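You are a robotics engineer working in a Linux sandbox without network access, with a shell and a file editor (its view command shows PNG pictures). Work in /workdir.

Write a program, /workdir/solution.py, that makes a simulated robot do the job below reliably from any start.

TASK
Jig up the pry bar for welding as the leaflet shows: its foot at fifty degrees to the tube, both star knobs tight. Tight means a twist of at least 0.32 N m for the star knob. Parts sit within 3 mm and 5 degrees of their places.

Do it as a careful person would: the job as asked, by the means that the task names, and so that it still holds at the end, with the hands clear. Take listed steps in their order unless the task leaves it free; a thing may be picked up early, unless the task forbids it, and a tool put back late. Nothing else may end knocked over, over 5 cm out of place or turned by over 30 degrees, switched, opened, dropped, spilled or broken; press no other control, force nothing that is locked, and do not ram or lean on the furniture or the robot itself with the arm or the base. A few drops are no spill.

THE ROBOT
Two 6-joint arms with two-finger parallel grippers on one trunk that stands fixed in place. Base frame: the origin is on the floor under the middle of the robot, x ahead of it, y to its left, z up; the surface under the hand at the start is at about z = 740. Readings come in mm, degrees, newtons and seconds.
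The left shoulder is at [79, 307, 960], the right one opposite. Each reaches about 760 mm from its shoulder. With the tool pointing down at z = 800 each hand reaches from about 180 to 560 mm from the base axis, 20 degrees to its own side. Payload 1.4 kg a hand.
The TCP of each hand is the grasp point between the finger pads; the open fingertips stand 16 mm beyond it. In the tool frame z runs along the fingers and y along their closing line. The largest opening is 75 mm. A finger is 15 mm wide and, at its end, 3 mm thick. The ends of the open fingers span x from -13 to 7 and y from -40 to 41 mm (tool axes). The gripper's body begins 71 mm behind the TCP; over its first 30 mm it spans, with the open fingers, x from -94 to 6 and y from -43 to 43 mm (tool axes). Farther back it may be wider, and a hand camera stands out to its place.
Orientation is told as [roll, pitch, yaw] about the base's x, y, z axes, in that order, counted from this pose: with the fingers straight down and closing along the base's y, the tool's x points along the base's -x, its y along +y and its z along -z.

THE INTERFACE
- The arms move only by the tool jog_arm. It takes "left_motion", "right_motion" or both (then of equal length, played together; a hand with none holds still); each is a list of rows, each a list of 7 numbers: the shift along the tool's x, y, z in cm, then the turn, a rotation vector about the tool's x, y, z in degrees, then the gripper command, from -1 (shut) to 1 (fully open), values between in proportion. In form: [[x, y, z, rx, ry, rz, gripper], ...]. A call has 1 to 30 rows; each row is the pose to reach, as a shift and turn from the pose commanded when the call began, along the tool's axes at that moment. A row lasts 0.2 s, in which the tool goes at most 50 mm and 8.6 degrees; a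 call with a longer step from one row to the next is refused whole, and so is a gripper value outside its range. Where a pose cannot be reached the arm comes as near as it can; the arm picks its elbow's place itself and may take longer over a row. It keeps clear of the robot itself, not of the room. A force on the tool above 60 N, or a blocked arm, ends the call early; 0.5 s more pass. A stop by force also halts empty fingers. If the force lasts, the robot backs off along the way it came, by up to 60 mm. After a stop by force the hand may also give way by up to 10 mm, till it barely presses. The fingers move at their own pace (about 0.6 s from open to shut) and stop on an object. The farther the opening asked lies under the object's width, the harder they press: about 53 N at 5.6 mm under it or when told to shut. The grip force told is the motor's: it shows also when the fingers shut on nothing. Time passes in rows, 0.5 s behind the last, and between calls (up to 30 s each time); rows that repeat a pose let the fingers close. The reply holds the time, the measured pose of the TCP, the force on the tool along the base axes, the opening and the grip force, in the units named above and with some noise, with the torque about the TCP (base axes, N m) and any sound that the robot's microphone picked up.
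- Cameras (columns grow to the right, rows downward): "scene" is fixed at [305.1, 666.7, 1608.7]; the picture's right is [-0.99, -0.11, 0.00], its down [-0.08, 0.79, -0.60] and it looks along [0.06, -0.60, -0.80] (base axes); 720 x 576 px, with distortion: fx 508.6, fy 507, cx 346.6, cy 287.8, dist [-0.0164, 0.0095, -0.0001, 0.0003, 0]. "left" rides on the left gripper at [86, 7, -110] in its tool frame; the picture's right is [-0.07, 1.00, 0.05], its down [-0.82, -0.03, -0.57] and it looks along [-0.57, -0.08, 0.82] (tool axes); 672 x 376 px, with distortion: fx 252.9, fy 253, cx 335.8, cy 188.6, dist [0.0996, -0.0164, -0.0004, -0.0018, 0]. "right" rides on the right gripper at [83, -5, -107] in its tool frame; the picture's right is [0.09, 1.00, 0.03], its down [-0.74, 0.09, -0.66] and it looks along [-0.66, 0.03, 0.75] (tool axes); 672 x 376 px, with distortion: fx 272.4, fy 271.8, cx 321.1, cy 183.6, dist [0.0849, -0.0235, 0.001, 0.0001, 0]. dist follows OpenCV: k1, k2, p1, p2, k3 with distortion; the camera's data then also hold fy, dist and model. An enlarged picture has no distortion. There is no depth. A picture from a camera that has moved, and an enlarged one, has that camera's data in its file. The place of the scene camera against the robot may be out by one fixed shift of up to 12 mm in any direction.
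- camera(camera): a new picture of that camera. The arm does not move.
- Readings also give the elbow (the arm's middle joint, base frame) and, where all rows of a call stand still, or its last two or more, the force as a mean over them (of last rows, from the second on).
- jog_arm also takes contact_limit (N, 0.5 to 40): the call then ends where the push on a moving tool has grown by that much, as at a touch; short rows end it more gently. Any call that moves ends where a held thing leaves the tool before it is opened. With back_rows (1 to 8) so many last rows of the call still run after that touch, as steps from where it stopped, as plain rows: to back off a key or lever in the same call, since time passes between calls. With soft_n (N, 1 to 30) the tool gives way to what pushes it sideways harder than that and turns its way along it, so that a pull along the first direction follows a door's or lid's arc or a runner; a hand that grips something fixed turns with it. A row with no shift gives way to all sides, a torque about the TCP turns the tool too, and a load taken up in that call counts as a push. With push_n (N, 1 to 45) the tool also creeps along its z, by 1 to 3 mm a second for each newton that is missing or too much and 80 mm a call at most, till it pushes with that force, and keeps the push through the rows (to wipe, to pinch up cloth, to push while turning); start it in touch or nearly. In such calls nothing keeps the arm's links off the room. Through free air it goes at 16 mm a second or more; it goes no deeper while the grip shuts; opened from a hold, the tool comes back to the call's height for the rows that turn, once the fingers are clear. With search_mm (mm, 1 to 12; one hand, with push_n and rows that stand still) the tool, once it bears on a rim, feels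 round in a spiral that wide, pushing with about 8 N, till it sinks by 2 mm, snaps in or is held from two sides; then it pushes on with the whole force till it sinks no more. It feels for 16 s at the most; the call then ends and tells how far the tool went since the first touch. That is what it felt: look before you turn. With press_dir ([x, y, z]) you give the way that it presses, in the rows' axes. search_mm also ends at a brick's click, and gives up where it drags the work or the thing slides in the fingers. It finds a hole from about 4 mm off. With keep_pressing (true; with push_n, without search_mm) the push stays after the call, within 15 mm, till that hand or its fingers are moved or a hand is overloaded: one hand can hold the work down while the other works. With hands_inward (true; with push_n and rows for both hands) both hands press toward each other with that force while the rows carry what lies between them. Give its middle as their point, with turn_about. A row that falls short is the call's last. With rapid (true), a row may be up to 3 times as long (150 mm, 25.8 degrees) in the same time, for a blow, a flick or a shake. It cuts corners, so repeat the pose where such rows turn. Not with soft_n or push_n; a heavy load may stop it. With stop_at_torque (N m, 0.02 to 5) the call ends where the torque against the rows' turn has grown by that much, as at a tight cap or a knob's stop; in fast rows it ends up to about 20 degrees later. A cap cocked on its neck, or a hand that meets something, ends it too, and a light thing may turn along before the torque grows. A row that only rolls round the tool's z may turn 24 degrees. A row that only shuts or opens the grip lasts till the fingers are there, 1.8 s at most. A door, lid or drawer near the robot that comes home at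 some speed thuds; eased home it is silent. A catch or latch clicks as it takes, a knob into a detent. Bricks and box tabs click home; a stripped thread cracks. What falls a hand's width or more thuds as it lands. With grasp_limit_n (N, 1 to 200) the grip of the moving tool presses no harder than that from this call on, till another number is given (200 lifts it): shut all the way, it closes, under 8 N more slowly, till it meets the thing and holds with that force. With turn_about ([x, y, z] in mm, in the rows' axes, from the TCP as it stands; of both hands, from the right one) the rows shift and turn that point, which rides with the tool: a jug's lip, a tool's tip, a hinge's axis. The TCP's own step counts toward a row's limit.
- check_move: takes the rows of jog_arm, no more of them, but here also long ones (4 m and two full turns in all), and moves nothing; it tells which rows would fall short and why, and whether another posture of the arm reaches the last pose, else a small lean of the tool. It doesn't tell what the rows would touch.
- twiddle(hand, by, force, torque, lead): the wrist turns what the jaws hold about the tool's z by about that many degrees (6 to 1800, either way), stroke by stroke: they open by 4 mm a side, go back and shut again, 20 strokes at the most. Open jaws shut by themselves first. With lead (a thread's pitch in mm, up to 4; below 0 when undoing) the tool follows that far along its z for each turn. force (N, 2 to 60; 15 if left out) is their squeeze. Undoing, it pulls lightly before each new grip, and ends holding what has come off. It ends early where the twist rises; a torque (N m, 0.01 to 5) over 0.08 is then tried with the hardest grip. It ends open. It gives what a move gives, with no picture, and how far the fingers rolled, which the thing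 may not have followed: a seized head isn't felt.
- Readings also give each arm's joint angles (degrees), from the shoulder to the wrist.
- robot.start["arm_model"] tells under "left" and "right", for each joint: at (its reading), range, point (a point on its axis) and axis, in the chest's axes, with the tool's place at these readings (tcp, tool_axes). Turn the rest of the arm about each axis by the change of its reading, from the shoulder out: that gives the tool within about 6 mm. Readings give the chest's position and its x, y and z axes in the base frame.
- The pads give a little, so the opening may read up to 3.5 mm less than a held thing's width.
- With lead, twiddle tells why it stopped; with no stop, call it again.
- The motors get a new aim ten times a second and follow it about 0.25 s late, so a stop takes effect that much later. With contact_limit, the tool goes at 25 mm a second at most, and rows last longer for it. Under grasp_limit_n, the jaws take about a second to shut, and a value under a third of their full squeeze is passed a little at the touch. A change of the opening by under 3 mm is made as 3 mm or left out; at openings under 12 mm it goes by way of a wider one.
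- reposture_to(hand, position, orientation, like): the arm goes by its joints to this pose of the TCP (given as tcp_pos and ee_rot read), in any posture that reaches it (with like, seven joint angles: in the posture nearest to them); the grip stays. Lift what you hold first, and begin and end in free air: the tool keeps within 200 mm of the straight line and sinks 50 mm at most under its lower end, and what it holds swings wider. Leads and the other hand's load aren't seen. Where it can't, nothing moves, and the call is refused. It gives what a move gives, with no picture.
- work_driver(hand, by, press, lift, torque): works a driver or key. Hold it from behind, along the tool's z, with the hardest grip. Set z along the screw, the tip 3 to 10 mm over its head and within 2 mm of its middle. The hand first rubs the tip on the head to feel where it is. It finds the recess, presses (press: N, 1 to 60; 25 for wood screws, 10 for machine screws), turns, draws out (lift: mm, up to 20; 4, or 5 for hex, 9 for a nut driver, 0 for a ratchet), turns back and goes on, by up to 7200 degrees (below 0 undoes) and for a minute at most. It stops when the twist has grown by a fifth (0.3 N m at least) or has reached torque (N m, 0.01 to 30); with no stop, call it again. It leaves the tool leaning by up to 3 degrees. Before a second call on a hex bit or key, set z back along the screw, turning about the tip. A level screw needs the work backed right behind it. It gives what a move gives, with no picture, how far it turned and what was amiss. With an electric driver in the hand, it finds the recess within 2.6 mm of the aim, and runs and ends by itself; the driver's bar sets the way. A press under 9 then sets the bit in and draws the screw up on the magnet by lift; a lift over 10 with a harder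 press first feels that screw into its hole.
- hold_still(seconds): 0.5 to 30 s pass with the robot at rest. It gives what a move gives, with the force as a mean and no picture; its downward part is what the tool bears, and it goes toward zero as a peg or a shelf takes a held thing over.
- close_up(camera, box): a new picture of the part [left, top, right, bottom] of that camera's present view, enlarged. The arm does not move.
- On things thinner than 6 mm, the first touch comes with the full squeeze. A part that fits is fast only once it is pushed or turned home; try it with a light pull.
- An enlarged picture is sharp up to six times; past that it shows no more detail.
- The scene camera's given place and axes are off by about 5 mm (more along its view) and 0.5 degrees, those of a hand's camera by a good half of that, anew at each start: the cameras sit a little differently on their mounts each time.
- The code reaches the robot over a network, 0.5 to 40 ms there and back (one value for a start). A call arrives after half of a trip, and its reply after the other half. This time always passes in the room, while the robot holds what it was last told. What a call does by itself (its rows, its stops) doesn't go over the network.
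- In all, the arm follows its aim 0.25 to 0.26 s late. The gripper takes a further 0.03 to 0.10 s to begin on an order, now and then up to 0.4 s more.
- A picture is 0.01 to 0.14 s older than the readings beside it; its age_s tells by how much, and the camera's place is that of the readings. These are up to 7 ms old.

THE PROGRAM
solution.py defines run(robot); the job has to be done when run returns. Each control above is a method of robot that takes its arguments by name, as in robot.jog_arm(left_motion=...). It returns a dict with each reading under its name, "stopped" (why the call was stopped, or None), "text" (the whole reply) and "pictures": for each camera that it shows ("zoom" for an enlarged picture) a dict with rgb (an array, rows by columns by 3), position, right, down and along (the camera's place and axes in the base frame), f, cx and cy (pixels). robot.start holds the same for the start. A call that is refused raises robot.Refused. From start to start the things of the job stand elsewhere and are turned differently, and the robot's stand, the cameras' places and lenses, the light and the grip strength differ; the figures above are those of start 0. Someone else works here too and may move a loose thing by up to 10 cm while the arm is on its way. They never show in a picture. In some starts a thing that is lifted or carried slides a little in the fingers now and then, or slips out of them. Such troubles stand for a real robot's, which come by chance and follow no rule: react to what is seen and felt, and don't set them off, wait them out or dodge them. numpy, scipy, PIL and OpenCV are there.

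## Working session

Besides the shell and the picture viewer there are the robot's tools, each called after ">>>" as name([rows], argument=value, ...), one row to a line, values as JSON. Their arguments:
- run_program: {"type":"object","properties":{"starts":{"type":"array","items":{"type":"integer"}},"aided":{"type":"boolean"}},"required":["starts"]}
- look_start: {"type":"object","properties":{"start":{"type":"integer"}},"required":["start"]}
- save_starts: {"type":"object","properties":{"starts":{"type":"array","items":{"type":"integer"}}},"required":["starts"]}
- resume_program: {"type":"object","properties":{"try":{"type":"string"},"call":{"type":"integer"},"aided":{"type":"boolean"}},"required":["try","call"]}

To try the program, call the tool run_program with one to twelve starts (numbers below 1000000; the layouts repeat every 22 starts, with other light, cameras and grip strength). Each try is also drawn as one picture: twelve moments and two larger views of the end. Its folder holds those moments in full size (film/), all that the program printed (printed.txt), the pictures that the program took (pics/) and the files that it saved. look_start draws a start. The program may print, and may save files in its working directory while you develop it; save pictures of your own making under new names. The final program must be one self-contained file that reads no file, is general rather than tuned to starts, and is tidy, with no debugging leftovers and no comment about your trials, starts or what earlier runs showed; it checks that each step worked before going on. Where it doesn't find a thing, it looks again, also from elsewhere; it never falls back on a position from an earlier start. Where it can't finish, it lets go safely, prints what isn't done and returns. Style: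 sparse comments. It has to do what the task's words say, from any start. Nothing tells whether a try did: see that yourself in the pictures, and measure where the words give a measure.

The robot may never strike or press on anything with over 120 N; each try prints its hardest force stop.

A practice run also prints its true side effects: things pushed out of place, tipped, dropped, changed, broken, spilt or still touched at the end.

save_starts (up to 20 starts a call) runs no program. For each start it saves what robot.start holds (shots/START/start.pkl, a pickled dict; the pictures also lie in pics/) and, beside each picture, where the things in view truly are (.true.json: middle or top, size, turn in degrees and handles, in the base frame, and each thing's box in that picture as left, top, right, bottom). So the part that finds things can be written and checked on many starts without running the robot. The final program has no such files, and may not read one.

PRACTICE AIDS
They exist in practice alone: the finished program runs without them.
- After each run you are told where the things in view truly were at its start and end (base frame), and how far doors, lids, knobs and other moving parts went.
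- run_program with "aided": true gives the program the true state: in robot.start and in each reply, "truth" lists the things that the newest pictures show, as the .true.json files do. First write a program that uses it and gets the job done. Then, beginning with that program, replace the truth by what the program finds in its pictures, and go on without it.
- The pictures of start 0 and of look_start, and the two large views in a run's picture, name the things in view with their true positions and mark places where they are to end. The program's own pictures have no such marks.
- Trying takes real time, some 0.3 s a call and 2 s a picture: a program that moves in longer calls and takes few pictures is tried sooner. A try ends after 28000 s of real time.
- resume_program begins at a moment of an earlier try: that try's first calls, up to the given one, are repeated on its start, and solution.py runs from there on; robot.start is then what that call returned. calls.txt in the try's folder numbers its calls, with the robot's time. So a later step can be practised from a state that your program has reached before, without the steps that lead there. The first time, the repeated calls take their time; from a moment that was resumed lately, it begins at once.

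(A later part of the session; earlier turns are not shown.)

```bash
cd /workdir && cat src/h_hands.py
```

```text
# ---------------------------------------------------------------- handling

THREAD_PITCH, SNUG_TORQUE, FINAL_TORQUE, PROOF_TORQUE = 1.25, 0.25, 0.7, 0.5
SLIDING = ("tube", "foot")
# How far, in mm and degrees, a part may be off when it has been set into its place, and when it surely lies on its seat.
SET_IN, LYING = (np.diag(np.power(spread, -2.0)) for spread in ((3, 3, 0.6, 3, 3, 4), (3, 3, 0.05, 0.3, 0.3, 2)))


def longest_run(flags):
    runs = [list(run) for flag, run in itertools.groupby(range(len(flags)), flags.__getitem__) if flag]
    return max(runs, key=len, default=[])


def levelled(part, goal):
    """The part's pose with the height and the tilt of the goal."""
    T = turned(part.T, align(part.T[:3, 2], goal[:3, 2]), part.centre)
    return shifted(T, (goal - T)[2, 3] * Z)


class Hands:
    """Takes parts up, hands them over and sets them in, guided by the cameras."""

    def __init__(self, room):
        self.room = room
        self.studs = Shape([prism(circle(4, 16, spot), 0, STUD_TOP) for spot in STUDS], scale=room.plate.scale)

    def pictures(self, cameras, thing, border):
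        views = [self.room.picture_of(camera, apply(thing.T, thing.shape.corners), border) for camera in cameras]
        return [view for view in views if view]

    def locate(self, part, views, spread, scene_slack):
        """Finds a part near where it is thought to be."""
        room, cover = self.room, self.room.standing(part)
        slacks = [0 if view.arm else scene_slack for view in views]

        def fit_from(T, reaches):
            return Fit([Thing(part.kind, part.shape, T)], views, cover, spread, reaches, slacks, scene_slack / 250)

        fits = [fit_from(part.T, reaches) for reaches in ((2, 1, 0.7), (5, 3, 1.5, 0.7))]
        if part.kind in SLIDING:
            fits += [fit_from(part.T @ pose(step * X), (2, 1, 0.7)) for step in (-6, -3, 3, 6)]
        if max(fit.support for fit in fits) < 0.75:
            gallery = Gallery(part.kind, part.shape, part.centre, views, cover)
            steps = room.rng.multivariate_normal(np.zeros(6), np.linalg.inv(information(spread)), 3000) * 2
            tried = shifted(turned(part.T, steps[:, 3:], part.centre), steps[:, :3])
            better, _ = climb(gallery.score, tried, [(12, 40, 1.2, 2), (3, 60, 0.6, 1)], room.rng, part.shape)
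            fits += [fit_from(T, (3, 1.5, 0.7)) for T in better]
        poses = np.array([fit.T for fit in fits])
        steps = np.c_[apply(poses, [part.shape.centre])[:, 0] - part.centre, rotvec(poses @ inv(part.T))]
        surprise = np.log1p((steps @ information(spread) * steps).sum(1))
        fit = fits[np.argmax([fit.support for fit in fits] - 0.04 * surprise)]
        near = [bool(view.arm) for view in views]
        if fit.support < 0.42 or fit.found[near].sum() < 0.42 * fit.expected[near].sum() - 5:
            raise Lost(part)
        unseen_turn = rotvec(inv(part.T) @ fit.T)[2] * (part.kind in ("pin", "chill", "sleeve"))
        part.T = fit.T @ spin(-unseen_turn)
        return fit

    def look_at(self, part, arm, spread, scene_slack=2.0):
        return self.locate(part, self.pictures([arm, None], part, 18), spread, scene_slack)

    def inspect(self, arm, scene_slack=2.0, doubt=(3, 0.7, 3, 3, 8, 3)):
        """Finds how the part sits in the fingers."""
        part, axes = arm.load, np.kron(np.eye(2), arm.tool[:3, :3])
        part.T = arm.tool @ arm.grip
        firm, slid = (axes * np.power(spread, -2.0) @ axes.T for spread in (doubt, np.add(doubt, (5, 0.3, 5, 2, 32, 2))))
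        try:
            self.look_at(part, arm, firm, scene_slack)
        except Lost:
            self.locate(part, self.pictures([arm, None], part, 45), slid, scene_slack)
        arm.grip = inv(arm.tool) @ part.T

    def jig(self):
        return [self.room.plate, Thing("studs", self.studs, self.room.plate.T)] + self.room.seated

    def sight_jig(self, arm):
        """Corrects the arm's model, for this place only, by what its camera sees of the jig."""
        marks, views = self.jig(), self.pictures([arm], self.room.plate, 8)
        lever, centre = np.eye(6), np.mean([mark.centre for mark in marks], 0)
        lever[:3, 3:] = np.radians(np.cross(np.eye(3), arm.tool[:3, 3] - centre)).T
        spread, cover = lever.T @ information((3, 0.7)) @ lever, self.room.standing() + arm.cargo()
        fits = [Fit(marks, views, cover, spread, reaches) for reaches in ((2, 1, 0.7), (6, 3, 1.5, 0.7))]
        if max(map(SUPPORT, fits)) < 0.55:
            fits.append(Fit(marks, views, cover, spread, (16, 10, 6, 3, 1.5, 0.7)))
        fit = max(fits, key=SUPPORT)
        if fit.support < 0.45 or fit.found[0] < 100:
            return None
        arm.fix = inv(fit.motion) @ arm.fix
        return fit

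    def follow_jig(self):
        """Looks whether the plate has slid on the bench; returns the scene camera's picture of it."""
        marks, views = self.jig(), self.pictures([None], self.room.plate, 10)
        fit = max((Fit(marks, views, self.room.standing(), FLAT, reaches)
                   for reaches in ((2, 1), (8, 4, 2, 1), (25, 15, 8, 4, 2, 1))), key=SUPPORT)
        corners = apply(marks[0].T, marks[0].shape.corners)
        if fit.support > 0.45 and fit.found[0] > 250 and norm(apply(fit.motion, corners) - corners).max() > 1:
            for mark in marks:
                mark.T = fit.motion @ mark.T
        return views

    def go_near(self, arm, tool, way, distance):
        """Travels to a pose that lies as much of this distance short of the given one as the arm can reach."""
        q, margin = arm.joints(shifted(tool, np.outer(np.linspace(distance, 0, 8), way)))
        self.room.travel(arm, q[np.minimum(margin, 2).argmax()])

    def withdraw(self, arm, opening):
        arm.open(opening)
        arm.line(backed(arm.tool, 45))

    def grasp(self, arm, part, grip, width, obstacles, give=0.0):
        """Brings the open jaws round the part, looking again on the way, and shuts them."""
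        tool, plays, distances = part.T @ grip, np.arange(PLAY, 50, 2), np.arange(16, 46, 3)
        spare = np.array([obstacles.distance(apply(tool, finger_points(width + play))).min() for play in plays])
        opening = width + max(plays[np.cumprod(spare > min(spare[0] - 1, 0)).sum() - 1] / 2 + 1, PLAY)
        pads = apply(grip @ pose(np.outer(distances, -Z)), PAD)
        standoff = distances[np.minimum(part.shape.body.distance(pads).min(1), 4).argmax()]
        arm.open(opening)
        self.go_near(arm, backed(tool, standoff + 12), -tool[:3, 2], 35)
        for distance in (standoff, 0):
            self.look_at(part, arm, (4, 3) if distance else (1.5, 1))
            shift, turn = gap(part.T @ grip, tool)
            if shift > 10 or turn > 8:
                raise Trouble(f"the {part.kind} lies otherwise than it seemed")
            if not distance and abs((inv(part.T @ grip) @ arm.tool)[1, 3]) > (opening - width) / 4:
                arm.reach(backed(part.T @ grip, standoff), 1.5)
            arm.reach(backed(part.T @ grip, distance), 3 if distance else 1.2)
        if gap(arm.tool, part.T @ grip)[0] > 4.5:
            self.withdraw(arm, opening)
            raise Trouble(f"something keeps the fingers from the {part.kind}")
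        arm.open(0)
        if not width - give - 7 < arm.width < width + 5:
            self.withdraw(arm, max(opening, arm.width + PLAY))
            raise Trouble(f"the jaws missed the {part.kind}")
        arm.load, arm.grip = part, inv(arm.tool) @ part.T
        arm.grip[1, 3] = inv(grip)[1, 3]

    def pick(self, arm, part, hold, lift):
        grip, squares = inv(part.T) @ hold.pose @ hold.grip, symmetry(part.kind, self.room.plate.scale) @ hold.grip
        skews = gap(squares, grip)[1]
        grips = blend(squares[skews.argmin()], grip, np.linspace(0, 1, 7))
        low, high = jaw_span(part.shape, grips)
        self.room.park(arm.partner)
        self.grasp(arm, part, grip, hold.width, self.room.standing(part) + self.room.trunk, np.ptp(high - low))
        arm.reach(shifted(arm.tool, lift * Z), 10)
        if skews.min() > 3:
            # The opening tells how far the jaws have turned the part square to them.
            best = np.abs(high - low - arm.width).argmin()
            arm.grip = shifted(inv(grips[best]), -(low + high)[best] / 2 * Y)
            self.inspect(arm, doubt=(4, 2, 4, 10, 10, 10))
        self.inspect(arm)

    def drag(self, arm, part):
        """Draws a part that no grip can reach nearer, with the fingertips on its top."""
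        obstacles, inward = self.room.standing(part), unit((arm.base - part.centre) * (1, 1, 0))
        pulls = np.multiply.outer(np.arange(10, 80, 10), rot(np.outer(np.arange(-60, 61, 15), Z)) @ inward)
        free = obstacles.distance(apply(shifted(part.T, pulls + 6 * Z), part.shape.skin)).min(-1) > 2
        pull = pulls.reshape(-1, 3)[(free.cumprod(0) * (pulls @ inward)).argmax()]
        leans = rot(np.outer(np.arange(100, 170, 3), np.cross(inward, Z)))
        tools = backed(pose(part.centre - 4 * inward, leans)[:, None] @ ROUND, TIP).reshape(-1, 4, 4)
        tools[:, 2, 3] += part.body.high[:, 2].max() - apply(tools, finger_points(0))[..., 2].min(1)
        ends = np.array([tools, shifted(tools, pull)])
        spare = np.min([*arm.joints(ends)[1]] + [slack(arm, end, 0, obstacles, self.room.bench) for end in ends], 0)
        if spare.max() < -2 or not free[0].any():
            raise Trouble(f"the {part.kind} is out of reach")
        touch = shifted(tools[spare.argmax()], -part.centre)
        self.room.park(arm.partner)
        arm.open(0)
        self.go_near(arm, shifted(touch, part.centre + 25 * Z), Z, 10)
        self.look_at(part, arm, (4, 3))
        arm.reach(shifted(touch, part.centre + 5 * Z))
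        for step in (-13 * Z, pull, 45 * Z):
            arm.shift(step)
        part.T = shifted(part.T, pull)
        arm.open(OPEN)

    def let_go(self, arm):
        arm.unload()
        self.withdraw(arm, arm.width + PLAY + 1.5)

    def hand_over(self, giver, grip, width, meeting):
        room, part = self.room, giver.load
        taker = giver.partner
        posture = giver.joints(meeting @ inv(giver.grip))[0]
        if room.clearance(giver, posture, taker.body())[0] < 35:
            room.park(taker)
        room.travel(giver, posture)
        giver.reach(meeting @ inv(giver.grip), 6)
        self.inspect(giver)
        if gap(part.T @ grip, meeting @ grip)[1] > 10:
            raise Trouble(f"the {part.kind} has turned in the fingers")
        self.grasp(taker, part, grip, width, giver.body())
        self.let_go(giver)
        self.inspect(taker)

    def steer(self, arm, goal, share=1.0, turning=True):
        """Moves the load by a share of what it is off a pose."""
        part = arm.load
        part.T = arm.tool @ arm.grip
        arm.shift(share * (apply(goal, part.shape.centre) - part.centre), turning * rotvec(goal @ inv(part.T)), part.centre)

    def aim(self, arm, goal, depth):
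        """Brings the load down to just over a pose, looking after each step."""
        for attempt, height in enumerate(depth + np.r_[9, 6.5, 5, 4, 4, 4, 4]):
            sighted = self.sight_jig(arm)
            if attempt < 2:
                self.inspect(arm, 0.3 if sighted else 2.0)
                if arm.joints(goal @ inv(arm.grip))[1] < -8:
                    raise Trouble(f"the {arm.load.kind} has turned in the fingers")
            off = apply(arm.tool @ arm.grip - goal, arm.load.shape.corners)
            if attempt and norm(off[:, :2]).mean() < 0.4 + 0.12 * attempt and off[:, 2].mean() < height + 5:
                break
            self.steer(arm, shifted(goal, height * Z), 0.65 if attempt > 1 else 1, attempt < 3)

    def lower(self, arm, goal, beyond=1.5, wiggles=0):
        """Lowers the load to a pose, wiggling it where it sticks; returns how high over the pose it stays."""
        def strain():
            return np.array([(arm.tool - arm.tool_at(arm.aim))[2, 3], arm.reply[arm.side + "_force"][2]])

        shape, free = arm.load.shape, strain()
        turn, stuck_at = rotvec(goal @ inv(arm.tool @ arm.grip)), []
        for _ in range(36):
            centre, (lag, push) = apply(arm.tool @ arm.grip, shape.centre), strain() - free
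            off = centre - apply(goal, shape.centre)
            if (lag < 3 or lag < 7 and push < 6) and off[2] - lag > -beyond:
                sideways = np.clip(0.6 * (norm(off[:2]) - 0.6), 0, 0.7) * unit(off * (1, 1, 0))
                step = min(3.5, off[2] - lag + beyond + 0.5)
                share = step / max(off[2] - 3, step)
                arm.shift(-sideways - step * Z, share * turn, centre)
                turn = (1 - share) * turn
            elif off[2] > 1.8 and sum(height < off[2] + 3 for height in stuck_at) < wiggles:
                stuck_at.append(off[2])
                self.wiggle(arm, centre, lag + 1.5)
            else:
                break
        return off[2]

    def wiggle(self, arm, centre, relief):
        """Takes the pressure off a load that sticks, and jiggles it while the pressure returns."""
        shifts, turns = self.room.rng.uniform(-1, 1, (2, 20, 3)) * (np.arange(20) < 18)[:, None]
        shifts = np.c_[1.8 * shifts[:, :2], np.interp(range(20), (2, 14), (relief, 0))]
        arm.send(arm.displaced(shifts, turns * min(88 / arm.load.shape.radius, 2.2), centre))

    def slide_in(self, arm, way, goal):
        """Moves the foot on along its way, lets its heel down past the stop pin, and sets it level."""
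        for waypoint in way:
            self.sight_jig(arm)
            self.steer(arm, waypoint)
            self.steer(arm, waypoint, 0.65, False)
        height = 14 + self.lower(arm, shifted(way[-1], -14 * Z), 0)
        return height if height > 18 else self.lower(arm, goal @ pose(TIP_FIRST[-1, :3, 3] * (1, 1, 0)), wiggles=2)

    def release_height(self, arm, goal, most):
        """How far over a pose the load has to be let go for the fingertips to stay off the jig."""
        heights = np.arange(0, most, 0.5)
        fingers = apply(shifted(goal @ inv(arm.grip), np.outer(heights, Z)), finger_points(arm.width))
        return heights[(self.room.standing().distance(fingers, 1).min(1) - heights / 3).argmax()]

    def seat(self, arm, goal):
        """Sets the load into its place; where it does not go in, tries a little nearer and farther."""
        part = arm.load
        way = goal @ TIP_FIRST if part.kind == "foot" else goal[None]
        depth = (12 if part.kind == "foot" else DEPTH[part.kind]) * self.room.plate.scale
        self.room.park(arm.partner)
        self.go_near(arm, shifted(way[0] @ inv(arm.grip), (depth + 12) * Z), Z, 10)
        doubtful = goal[:3, 1] if part.kind == "foot" else unit((goal[:3, 3] - self.room.camera(arm).eye) * (1, 1, 0))
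        for offset in np.outer((0, -1.5, 1.5, -3, 3), doubtful):
            entry, *onward = shifted(way, offset)
            self.aim(arm, entry, depth)
            rest = self.release_height(arm, entry, depth / 2)
            height = self.lower(arm, shifted(entry, rest * Z), 0 if onward or rest else 1.5, 2)
            if onward and height < 5:
                height = self.slide_in(arm, onward, shifted(goal, offset))
            astray = norm(apply(arm.tool @ arm.grip - goal, part.shape.centre)[:2] - offset[:2] / 2)
            if height < min(3.5, depth / 2) and (astray < 4.5 or part.kind in SLIDING):
                return
            rise = apply(entry - arm.tool_at(arm.aim) @ arm.grip, part.shape.centre)[2] + depth + 10
            arm.shift((rise + WEIGHT.get(part.kind, 0)) * Z)
        raise Trouble(f"the {part.kind} does not go into its place")

    def push(self, arm, way, distance):
        """Creeps on with a light force; tells whether the tool has got that far."""
        start = arm.tool
        for steps in range(1, int(distance) + 9):
            arm.shift(way)
            progress = (arm.tool - start)[:3, 3] @ way
            if progress > distance:
                break
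        arm.shift(-0.6 * (steps - progress) * way)
        return progress > distance

    def true_up(self, arm, goal):
        """Lets the load stand, and pushes it lengthwise on its seat until it lies just short of its stop pin."""
        part, opening, held_up_from = arm.unload(), arm.width + PLAY + 1.5, None
        try:
            for attempt in range(4):
                arm.open(opening)
                part.T = levelled(part, goal)
                self.look_at(part, arm, LYING, 0.3 if self.sight_jig(arm) else 2.0)
                miss = apply(part.T - goal, part.shape.centre) @ goal[:3, 0] + 0.3
                way, distance = -np.sign(miss) * goal[:3, 0], abs(miss)
                if distance < 0.8 + 0.2 * attempt:
                    break
                if held_up_from is not None:
                    arm.reach(shifted(held_up_from, -min(distance + 1, 5) * way), 1.2)
                arm.open(0)
                start = arm.tool
                held_up_from = None if self.push(arm, way, distance) else start
                part.T = shifted(part.T, (arm.tool - start)[:3, 3] @ way * way)
        finally:
            self.withdraw(arm, opening)

    def set_down(self, arm, goal):
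        self.room.park(arm.partner)
        self.go_near(arm, shifted(goal @ inv(arm.grip), 15 * Z), Z, 10)
        self.lower(arm, goal, 10)
        self.let_go(arm)

    def turning_arc(self, knob, seat):
        """The arm, and its longest run of tool poses, by which a knob can be turned clockwise."""
        room, options = self.room, []
        obstacles = room.standing(knob) + room.trunk
        for arm, lean in itertools.product(room.arms, (15, 30, 40, 46)):
            grip = pose(14 * Z, rot((180 - lean) * Y)) @ pose((6 - TIP) * Z)
            ring = seat @ spin(np.arange(360, 0, -8.0)) @ grip
            q, margin = arm.joints(np.array([ring, shifted(ring, 12 * Z), backed(ring, 35)]))
            free = (margin.min(0) > 2) & (slack(arm, ring, 50, obstacles) > 0)
            free &= room.clearance(arm, q[0], obstacles + room.parked(arm.partner), hand=False) > 15
            run = np.int32(longest_run(np.tile(free, 2)))
            run = run[max(len(run) - 24, 0) // 2:][:24] % len(ring)
            options.append((len(run) - lean / 6 if len(run) > 2 else -99, arm, ring[run]))
        return max(options, key=operator.itemgetter(0))[1:]

    def screw(self, knob, seat):
        """Turns a knob down its stud, stroke by stroke, until it takes the final twist."""
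        arm, arc = self.turning_arc(knob, seat)
        if len(arc) < 3:
            raise Trouble("no hand can turn the knob")
        self.room.park(arm.partner)
        height, opening = np.clip((inv(seat) @ knob.T)[2, 3], 0, 8), 38 * self.room.plate.scale + 12
        entry, lead = shifted(arc[len(arc) // 2], height * Z), THREAD_PITCH * 8 * (len(arc) - 1) / 360
        self.go_near(arm, backed(entry, 27), -entry[:3, 2], 15)
        arm.open(opening)
        try:
            for distance in (15, 0):
                self.sight_jig(arm)
                arm.reach(backed(entry, distance), 1.5)
            arm.send(arm.joints(shifted(arc[len(arc) // 2::-1], height * Z))[0])
            for _ in range(int((height + 2.5) / lead) + 2):
                heights = np.maximum(height - np.linspace(0, lead, len(arc)), 0)
                q, height = arm.joints(shifted(arc, np.outer(heights, Z)))[0], heights[-1]
                if self.stroke(arm, q, seat[:3, 3]):
                    return arm
                arm.open(opening)
                arm.send(q[norm(q - arm.aim).argmin()::-1])
            raise Trouble("the knob does not get tight")
        finally:
            self.withdraw(arm, opening)

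    def stroke(self, arm, q, axis):
        """Grips the knob and turns it through these postures; tells whether it has become tight."""
        arm.open(0)
        if arm.width < 28:
            raise Trouble("the jaws missed the knob")
        if not arm.send(q[1:], stop_at_torque=SNUG_TORQUE):
            return False
        rest = q[norm(q - arm.q).argmin() + 1:]
        if not len(rest) or not arm.send(arm.rows(rest[:10], turn=3.2), stop_at_torque=FINAL_TORQUE):
            return False
        arm.shift(0 * Z, -7 * Z, axis)
        torque = arm.reply[arm.side + "_ft_torque"][2]
        arm.send(arm.q)
        return torque > PROOF_TORQUE
```

```bash
cd /workdir && cat src/d_arm.py; grep -n "would meet the other arm" runs/041_start90/log.txt | head -3 | cut -c1-700; sed -n '736,742p' runs/041_start90/calls.txt | cut -c1-300
```

```text
# -------------------------------------------------------------------- arms

class Trouble(Exception):
    """A step did not go as planned."""


class Lost(Trouble):
    def __init__(self, part):
        super().__init__(f"the {part.kind} is not where it was")
        self.part = part


OPEN = 75.0
# How far the joints' zeros, the arm's foot, the camera's mount, the sag, the tool and the plate's size may be off.
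ERROR_SPREAD = np.r_[0.5, 0.6, 0.7, 3, 1.5, 2, 13, 13, 10, 0.35, 0.5, 0.6, 3, 3, 3, 0.3, 0.3, 0.3,
                     0.1, 0.1, 0.3, 0.2, 1, 2.3, 2.5, 1]
SAG = np.array([0.17, 0.15, 0.62, 0.48])
TRUNK_LEAN = -0.9 * Y
JOINT_PLAY, LAG_LIMIT = 0.09, 20.0


class Arm:
    """One arm: its readings, its moves, and a model of where its hand truly is."""

    def __init__(self, robot, side):
        self.robot, self.side, self.sign = robot, side, 1 if side == "left" else -1
        self.base = np.round(robot.start["chest position"]) + (60, 300 * self.sign, 0)
        self.read(robot.start)
        self.aim, self.opening, self.adrift = self.q, OPEN, False
        picture = robot.start["pictures"][side]
        self.given_mount = inv(forward(self.base, self.q)) @ camera_pose(picture)
        self.lens = View(picture, np.eye(4), None)
        self.error, self.fix = np.zeros(len(ERROR_SPREAD)), np.eye(4)
        self.sightings, self.mount_fit = [], None
        self.partner, self.load, self.grip = None, None, None
        self.housing = apply(self.given_mount, box((-12, 12), (-12, 12), (-26, 0)))
        self.fittings = MOTOR + Body.of(self.housing, rod((-16, 0, -121), self.housing.mean(0), 6))
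        fingers, rest = Body(jaws(OPEN).solids[:-1]).skin(18), (PALM + self.fittings).skin(18)
        self.fitting_points, self.outline = self.fittings.skin(11), np.vstack([fingers, rest])
        self.jaw_travel = np.vstack([np.sign(fingers) * Y / 2, 0 * rest])
        rays = at_height(np.stack(np.meshgrid(np.linspace(-1.05, 1.05, 43), np.linspace(-0.55, 0.55, 23)), -1), 1)
        hidden = jaws(OPEN).hides(apply(self.given_mount, 300 * rays.reshape(-1, 3)), self.given_mount[:3, 3], -4)
        self.window = np.float32(~hidden).reshape(rays.shape[:2])

    def read(self, reply):
        R = Rotation.from_euler("xyz", reply[self.side + "_ee_rot"], degrees=True).as_matrix()
        self.q = inverse(self.base, pose(reply[self.side + "_tcp_pos"], R @ np.diag([-1, 1, -1])))[0]
        self.width = reply[self.side + "_width"]
        self.reply = reply

    def read_picture(self, picture):
        """A picture tells the arm's posture afresh."""
        self.q = inverse(self.base, camera_pose(picture) @ inv(self.given_mount))[0]

    def foot(self, error):
        return self.fix @ pose(self.base + error[6:9], rot(TRUNK_LEAN + error[9:12]))

    @staticmethod
    def flex(q, error):
        """By how much the joints truly stand off their readings."""
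        lift, elbow, pitch = np.moveaxis(np.radians(np.cumsum(q[..., 1:4], -1)), -1, 0)
        swing, none = np.radians(q[..., 4]), 0 * lift
        hand = np.sin(pitch) * np.cos(swing)
        fore = np.sin(elbow - np.radians(FOREARM_BEND)) + 0.3 * hand - 1
        levers = np.stack([none, 1.5 * np.sin(lift) + fore, fore, hand, np.cos(pitch) * np.sin(swing), none], -1)
        drift = nudge(q, error[22:25] + (4.19 * error[3], -0.77 * error[5], -0.77 * error[3]))
        drift /= np.maximum(np.abs(drift).max(-1, keepdims=True) / 8.6, 1)
        return error[:6] + levers * np.r_[0, SAG + error[18:22], 0] + drift

    def frames(self, q, error=None):
        error = self.error if error is None else error
        return self.foot(error) @ np.array(link_frames(0 * X, q + self.flex(q, error)))

    def tool_at(self, q, error=None):
        return self.frames(q, error)[-1]

    @property
    def tool(self):
        return self.tool_at(self.q)

    def mount(self, error=None):
        error = self.error if error is None else error
        return shifted(turned(self.given_mount, error[15:18], self.given_mount[:3, 3]), error[12:15])

    def joints(self, T, rounds=6):
        """The joint readings that truly bring the tool to these poses, and their margin to the joints' ends."""
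        true, margin = inverse(0 * X, inv(self.foot(self.error)) @ T)
        q = true
        for _ in range(rounds):
            q = true - self.flex(q, self.error)
        straight = (np.minimum(q, true)[..., 2] - FOREARM_BEND - 10) / 2
        ends = np.minimum(q - LOW, HIGH - q).min(-1)
        return q, np.min([ends - 6 * (ends < 1), straight, margin + 1], 0)

    def body(self, q=None, fittings=True):
        frames = self.frames(self.q if q is None else q)
        hand = (jaws(self.width) + (self.fittings if fittings else Body())).moved(frames[-1])
        return sum((link.moved(frame) for link, frame in zip(LINKS, frames)), hand)

    def cargo(self):
        return self.load.shape.body.moved(self.tool @ self.grip) if self.load else Body()

    def note(self, view, fit):
        """Keeps where a picture of a known thing shows the hand's camera to have been."""
        nudged = self.tool_at(view.q + JOINT_PLAY * np.eye(6)) @ inv(self.tool_at(view.q))
        play = np.c_[apply(nudged, [fit.centre])[:, 0] - fit.centre, rotvec(nudged)]
        whiten = np.linalg.inv(np.linalg.cholesky(fit.covariance + play.T @ play))
        self.sightings.append((view.q, inv(view.T) @ fit.motion, fit.centre, whiten))

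    def note_fingers(self, views):
        """Finds the camera's place on the hand from where it sees the open fingers."""
        for view in views:
            view.T, view.robot_body = self.given_mount, Body()
        fingers = Thing("finger", finger_shape(OPEN), np.eye(4))
        fit = Fit([fingers], views, spread=(6, 0.3), reaches=(9, 5, 2.5, 1))
        fit.covariance += np.diag(np.repeat((0.3, 0.3), 3) ** 2)
        self.mount_fit = fit if fit.support > 0.35 else None

    def calibrate(self, origin, size_spread=1e-5):
        """Fits the model to all sightings; returns by what factor the plate is larger than assumed."""
        q, seen, centres, whiten = (np.array(column) for column in zip(*self.sightings))
        self.fix = np.eye(4)

        def misses(x):
            error = x * ERROR_SPREAD
            cameras = self.tool_at(q, error) @ self.mount(error)
            cameras[:, :3, 3] = origin + (cameras[:, :3, 3] - origin) / (1 + error[-1] * size_spread)
            motion = cameras @ seen
            table = (whiten @ np.c_[apply(motion, centres[:, None])[:, 0] - centres, rotvec(motion)][..., None])[..., 0]
            if self.mount_fit:
                fit = self.mount_fit
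                motion = self.mount(error) @ inv(self.given_mount) @ fit.motion
                miss = np.r_[apply(motion, fit.centre) - fit.centre, rotvec(motion)]
                table = np.vstack([table, np.linalg.solve(np.linalg.cholesky(fit.covariance), miss)])
            return table

        x = np.zeros(len(ERROR_SPREAD))
        for tolerance in (1e7, 1e4, 500, 60, 25, 25):
            table = misses(x)
            weight = np.repeat(1 / (1 + (table ** 2).sum(1) / tolerance), 6)
            J = np.stack([(misses(x + step) - table).ravel() / 1e-3 for step in 1e-3 * np.eye(len(x))], 1)
            x = x - np.linalg.solve(J.T @ (J * weight[:, None]) + np.eye(len(x)), J.T @ (weight * table.ravel()) + x)
        self.error = x * ERROR_SPREAD
        return 1 + self.error[-1] * size_spread

    def eased(self, path):
        """The waypoints, with the tool leaned as little as keeps the arm's pitch joints off their ends."""
        spare = np.array([4, -90, -90, -90, 4, 4])
        tools = self.tool_at(np.clip(path, LOW + spare, HIGH - spare))
        if self.joints(tools, 3)[1].min() > 0:
            return path
        turns = np.multiply.outer(np.outer(np.arange(0, 7, 0.5), (1, -1)).ravel(), rot(path[:, :1] * Z) @ Y)
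        q, margin = self.joints(turned(tools, turns, tools[:, :3, 3]))
        best = (np.minimum(margin, -0.5) - norm(turns) / 10).argmax(0)
        return path + q[best, np.arange(len(path))] - q[0]

    def play(self, path, **options):
        steps = inv(forward(self.base, self.aim)) @ forward(self.base, path)
        motion = np.c_[steps[:, :3, 3] / 10, rotvec(steps), np.full(len(path), 2 * self.opening / OPEN - 1)]
        try:
            reply = self.robot.jog_arm(**{self.side + "_motion": motion.tolist()}, **options)
        except self.robot.Refused as refusal:
            raise Trouble(f"a move of the {self.side} arm was refused: {refusal}") from None
        for arm in (self, self.partner):
            arm.read(reply)
        stopped = reply["stopped"] or "out of reach" * ("out of reach" in reply["text"])
        self.aim = self.q if stopped else path[-1]
        self.adrift |= any(reason in stopped for reason in ("out of reach", "force on the tool", "blocked"))
        if self.adrift:
            self.settle()
        return stopped

    def settle(self):
        """Commands the measured pose, since a hard stop leaves the commanded one unknown."""
        position, orientation, like = (self.reply[self.side + key] for key in ("_tcp_pos", "_ee_rot", "_joint angles"))
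        with contextlib.suppress(self.robot.Refused):
            self.robot.reposture_to(hand=self.side, position=position, orientation=orientation, like=like)
            self.aim, self.adrift = self.q, False

    def send(self, path, **options):
        """Plays joint waypoints, one a row; returns why the arm stopped early, if it did."""
        path = np.clip(self.eased(np.reshape(path, (-1, 6))), LOW - 1, HIGH + 1)
        for rows in np.array_split(path, -(-len(path) // 30)):
            if stopped := self.play(rows, **options):
                break
        if stopped and self.load:
            self.play([self.aim] * 4)
        if self.load and self.width < 2.5:
            raise Lost(self.unload())
        return stopped

    def unload(self):
        part, self.load = self.load, None
        part.T = self.tool @ self.grip
        return part

    def rows(self, corners, step=45.0, turn=8.0):
        """Waypoints through the corners of a joint path that start and end gently."""
        fine = np.concatenate([np.linspace(a, b, 30) for a, b in zip([self.aim] + list(corners), corners)])
        tools = forward(self.base, fine)
        distance, angle = gap(tools[:-1], tools[1:])
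        clock = np.r_[0, np.cumsum(np.maximum(distance / step, angle / turn) + 1e-9)]
        count = int(np.ceil(clock[-1] + 0.99))
        pace = np.r_[0.5, np.ones(count - 2), 0.5] if count > 1 else np.ones(1)
        times = np.cumsum(pace) / pace.sum() * clock[-1]
        return np.stack([np.interp(times, clock, column) for column in fine.T], 1)

    def move(self, corners, **options):
        stopped = self.send(self.rows(corners, *((30, 6) if self.load else ())), **options)
        if stopped:
            raise Trouble(f"the {self.side} arm was stopped: {stopped}")

    def line(self, T, step=12.0, **options):
        """Moves the tool straight to a pose, as far as the arm reaches; returns why it stopped early, if it did."""
        distance, angle = gap(self.tool, T)
        q, margin = self.joints(blend(self.tool, T, np.linspace(0, 1, int(max(distance / step, angle / 5)) + 2)))
        return self.send(q[1:max(np.cumprod(margin > min(margin[0] - 1, -2)).sum(), 2)], **options)

    def reach(self, T, tolerance=3.0):
        """Moves the tool straight to a pose and makes up for the joints' lag, but does not push on if held up."""
        stopped, last_miss = self.line(T), np.inf if self.load else 12
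        for attempt in range(5):
            miss, turn = (T - self.tool)[:3, 3], rotvec(T @ inv(self.tool))
            if stopped or not tolerance + 0.7 * attempt < norm(miss) < max(6, 0.8 * last_miss):
                break
            last_miss, share = norm(miss), min(0.9, 8 / norm(miss))
            stopped = self.shift(share * miss, unit(turn) * min(share * norm(turn), 2.5), T[:3, 3])
        if stopped:
            raise Trouble(f"the {self.side} arm was stopped: {stopped}")

    def displaced(self, shift, turn, about):
        """The arm's aim changed by small steps, wherever the tool has got to."""
        aim = self.tool_at(self.aim)
        return self.aim + self.joints(shifted(turned(aim, turn, about), shift))[0] - self.joints(aim)[0]

    def shift(self, shift, turn=0 * X, about=0 * X):
        lag = (self.tool_at(self.aim) - self.tool)[:3, 3]
        if norm(lag) > LAG_LIMIT and lag @ shift > 0:
            self.send(self.rows([self.q], 8))
            raise Trouble(f"something holds the {self.side} hand up")
        return self.send(self.rows([self.displaced(shift, turn, about)], 8))

    def open(self, opening):
        self.opening = min(opening, OPEN)
        self.send(self.aim)
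264: 738  797    > l left hand out of reach, approached as far as the arm can: row 4 (row 4: the arm would meet the other arm; shor
267: 740  799    > l left hand out of reach, approached as far as the arm can: row 1 (row 1: the arm would meet the other arm; shor
270: 742  801    > l left hand out of reach, approached as far as the arm can: row 1 (row 1: the arm would meet the other arm; shor
736 796.0 s close_up
737 796.0 s close_up
738 797.9 s jog_arm
739 798.6 s reposture_to
740 799.7 s jog_arm
741 800.4 s reposture_to
742 801.5 s jog_arm
```

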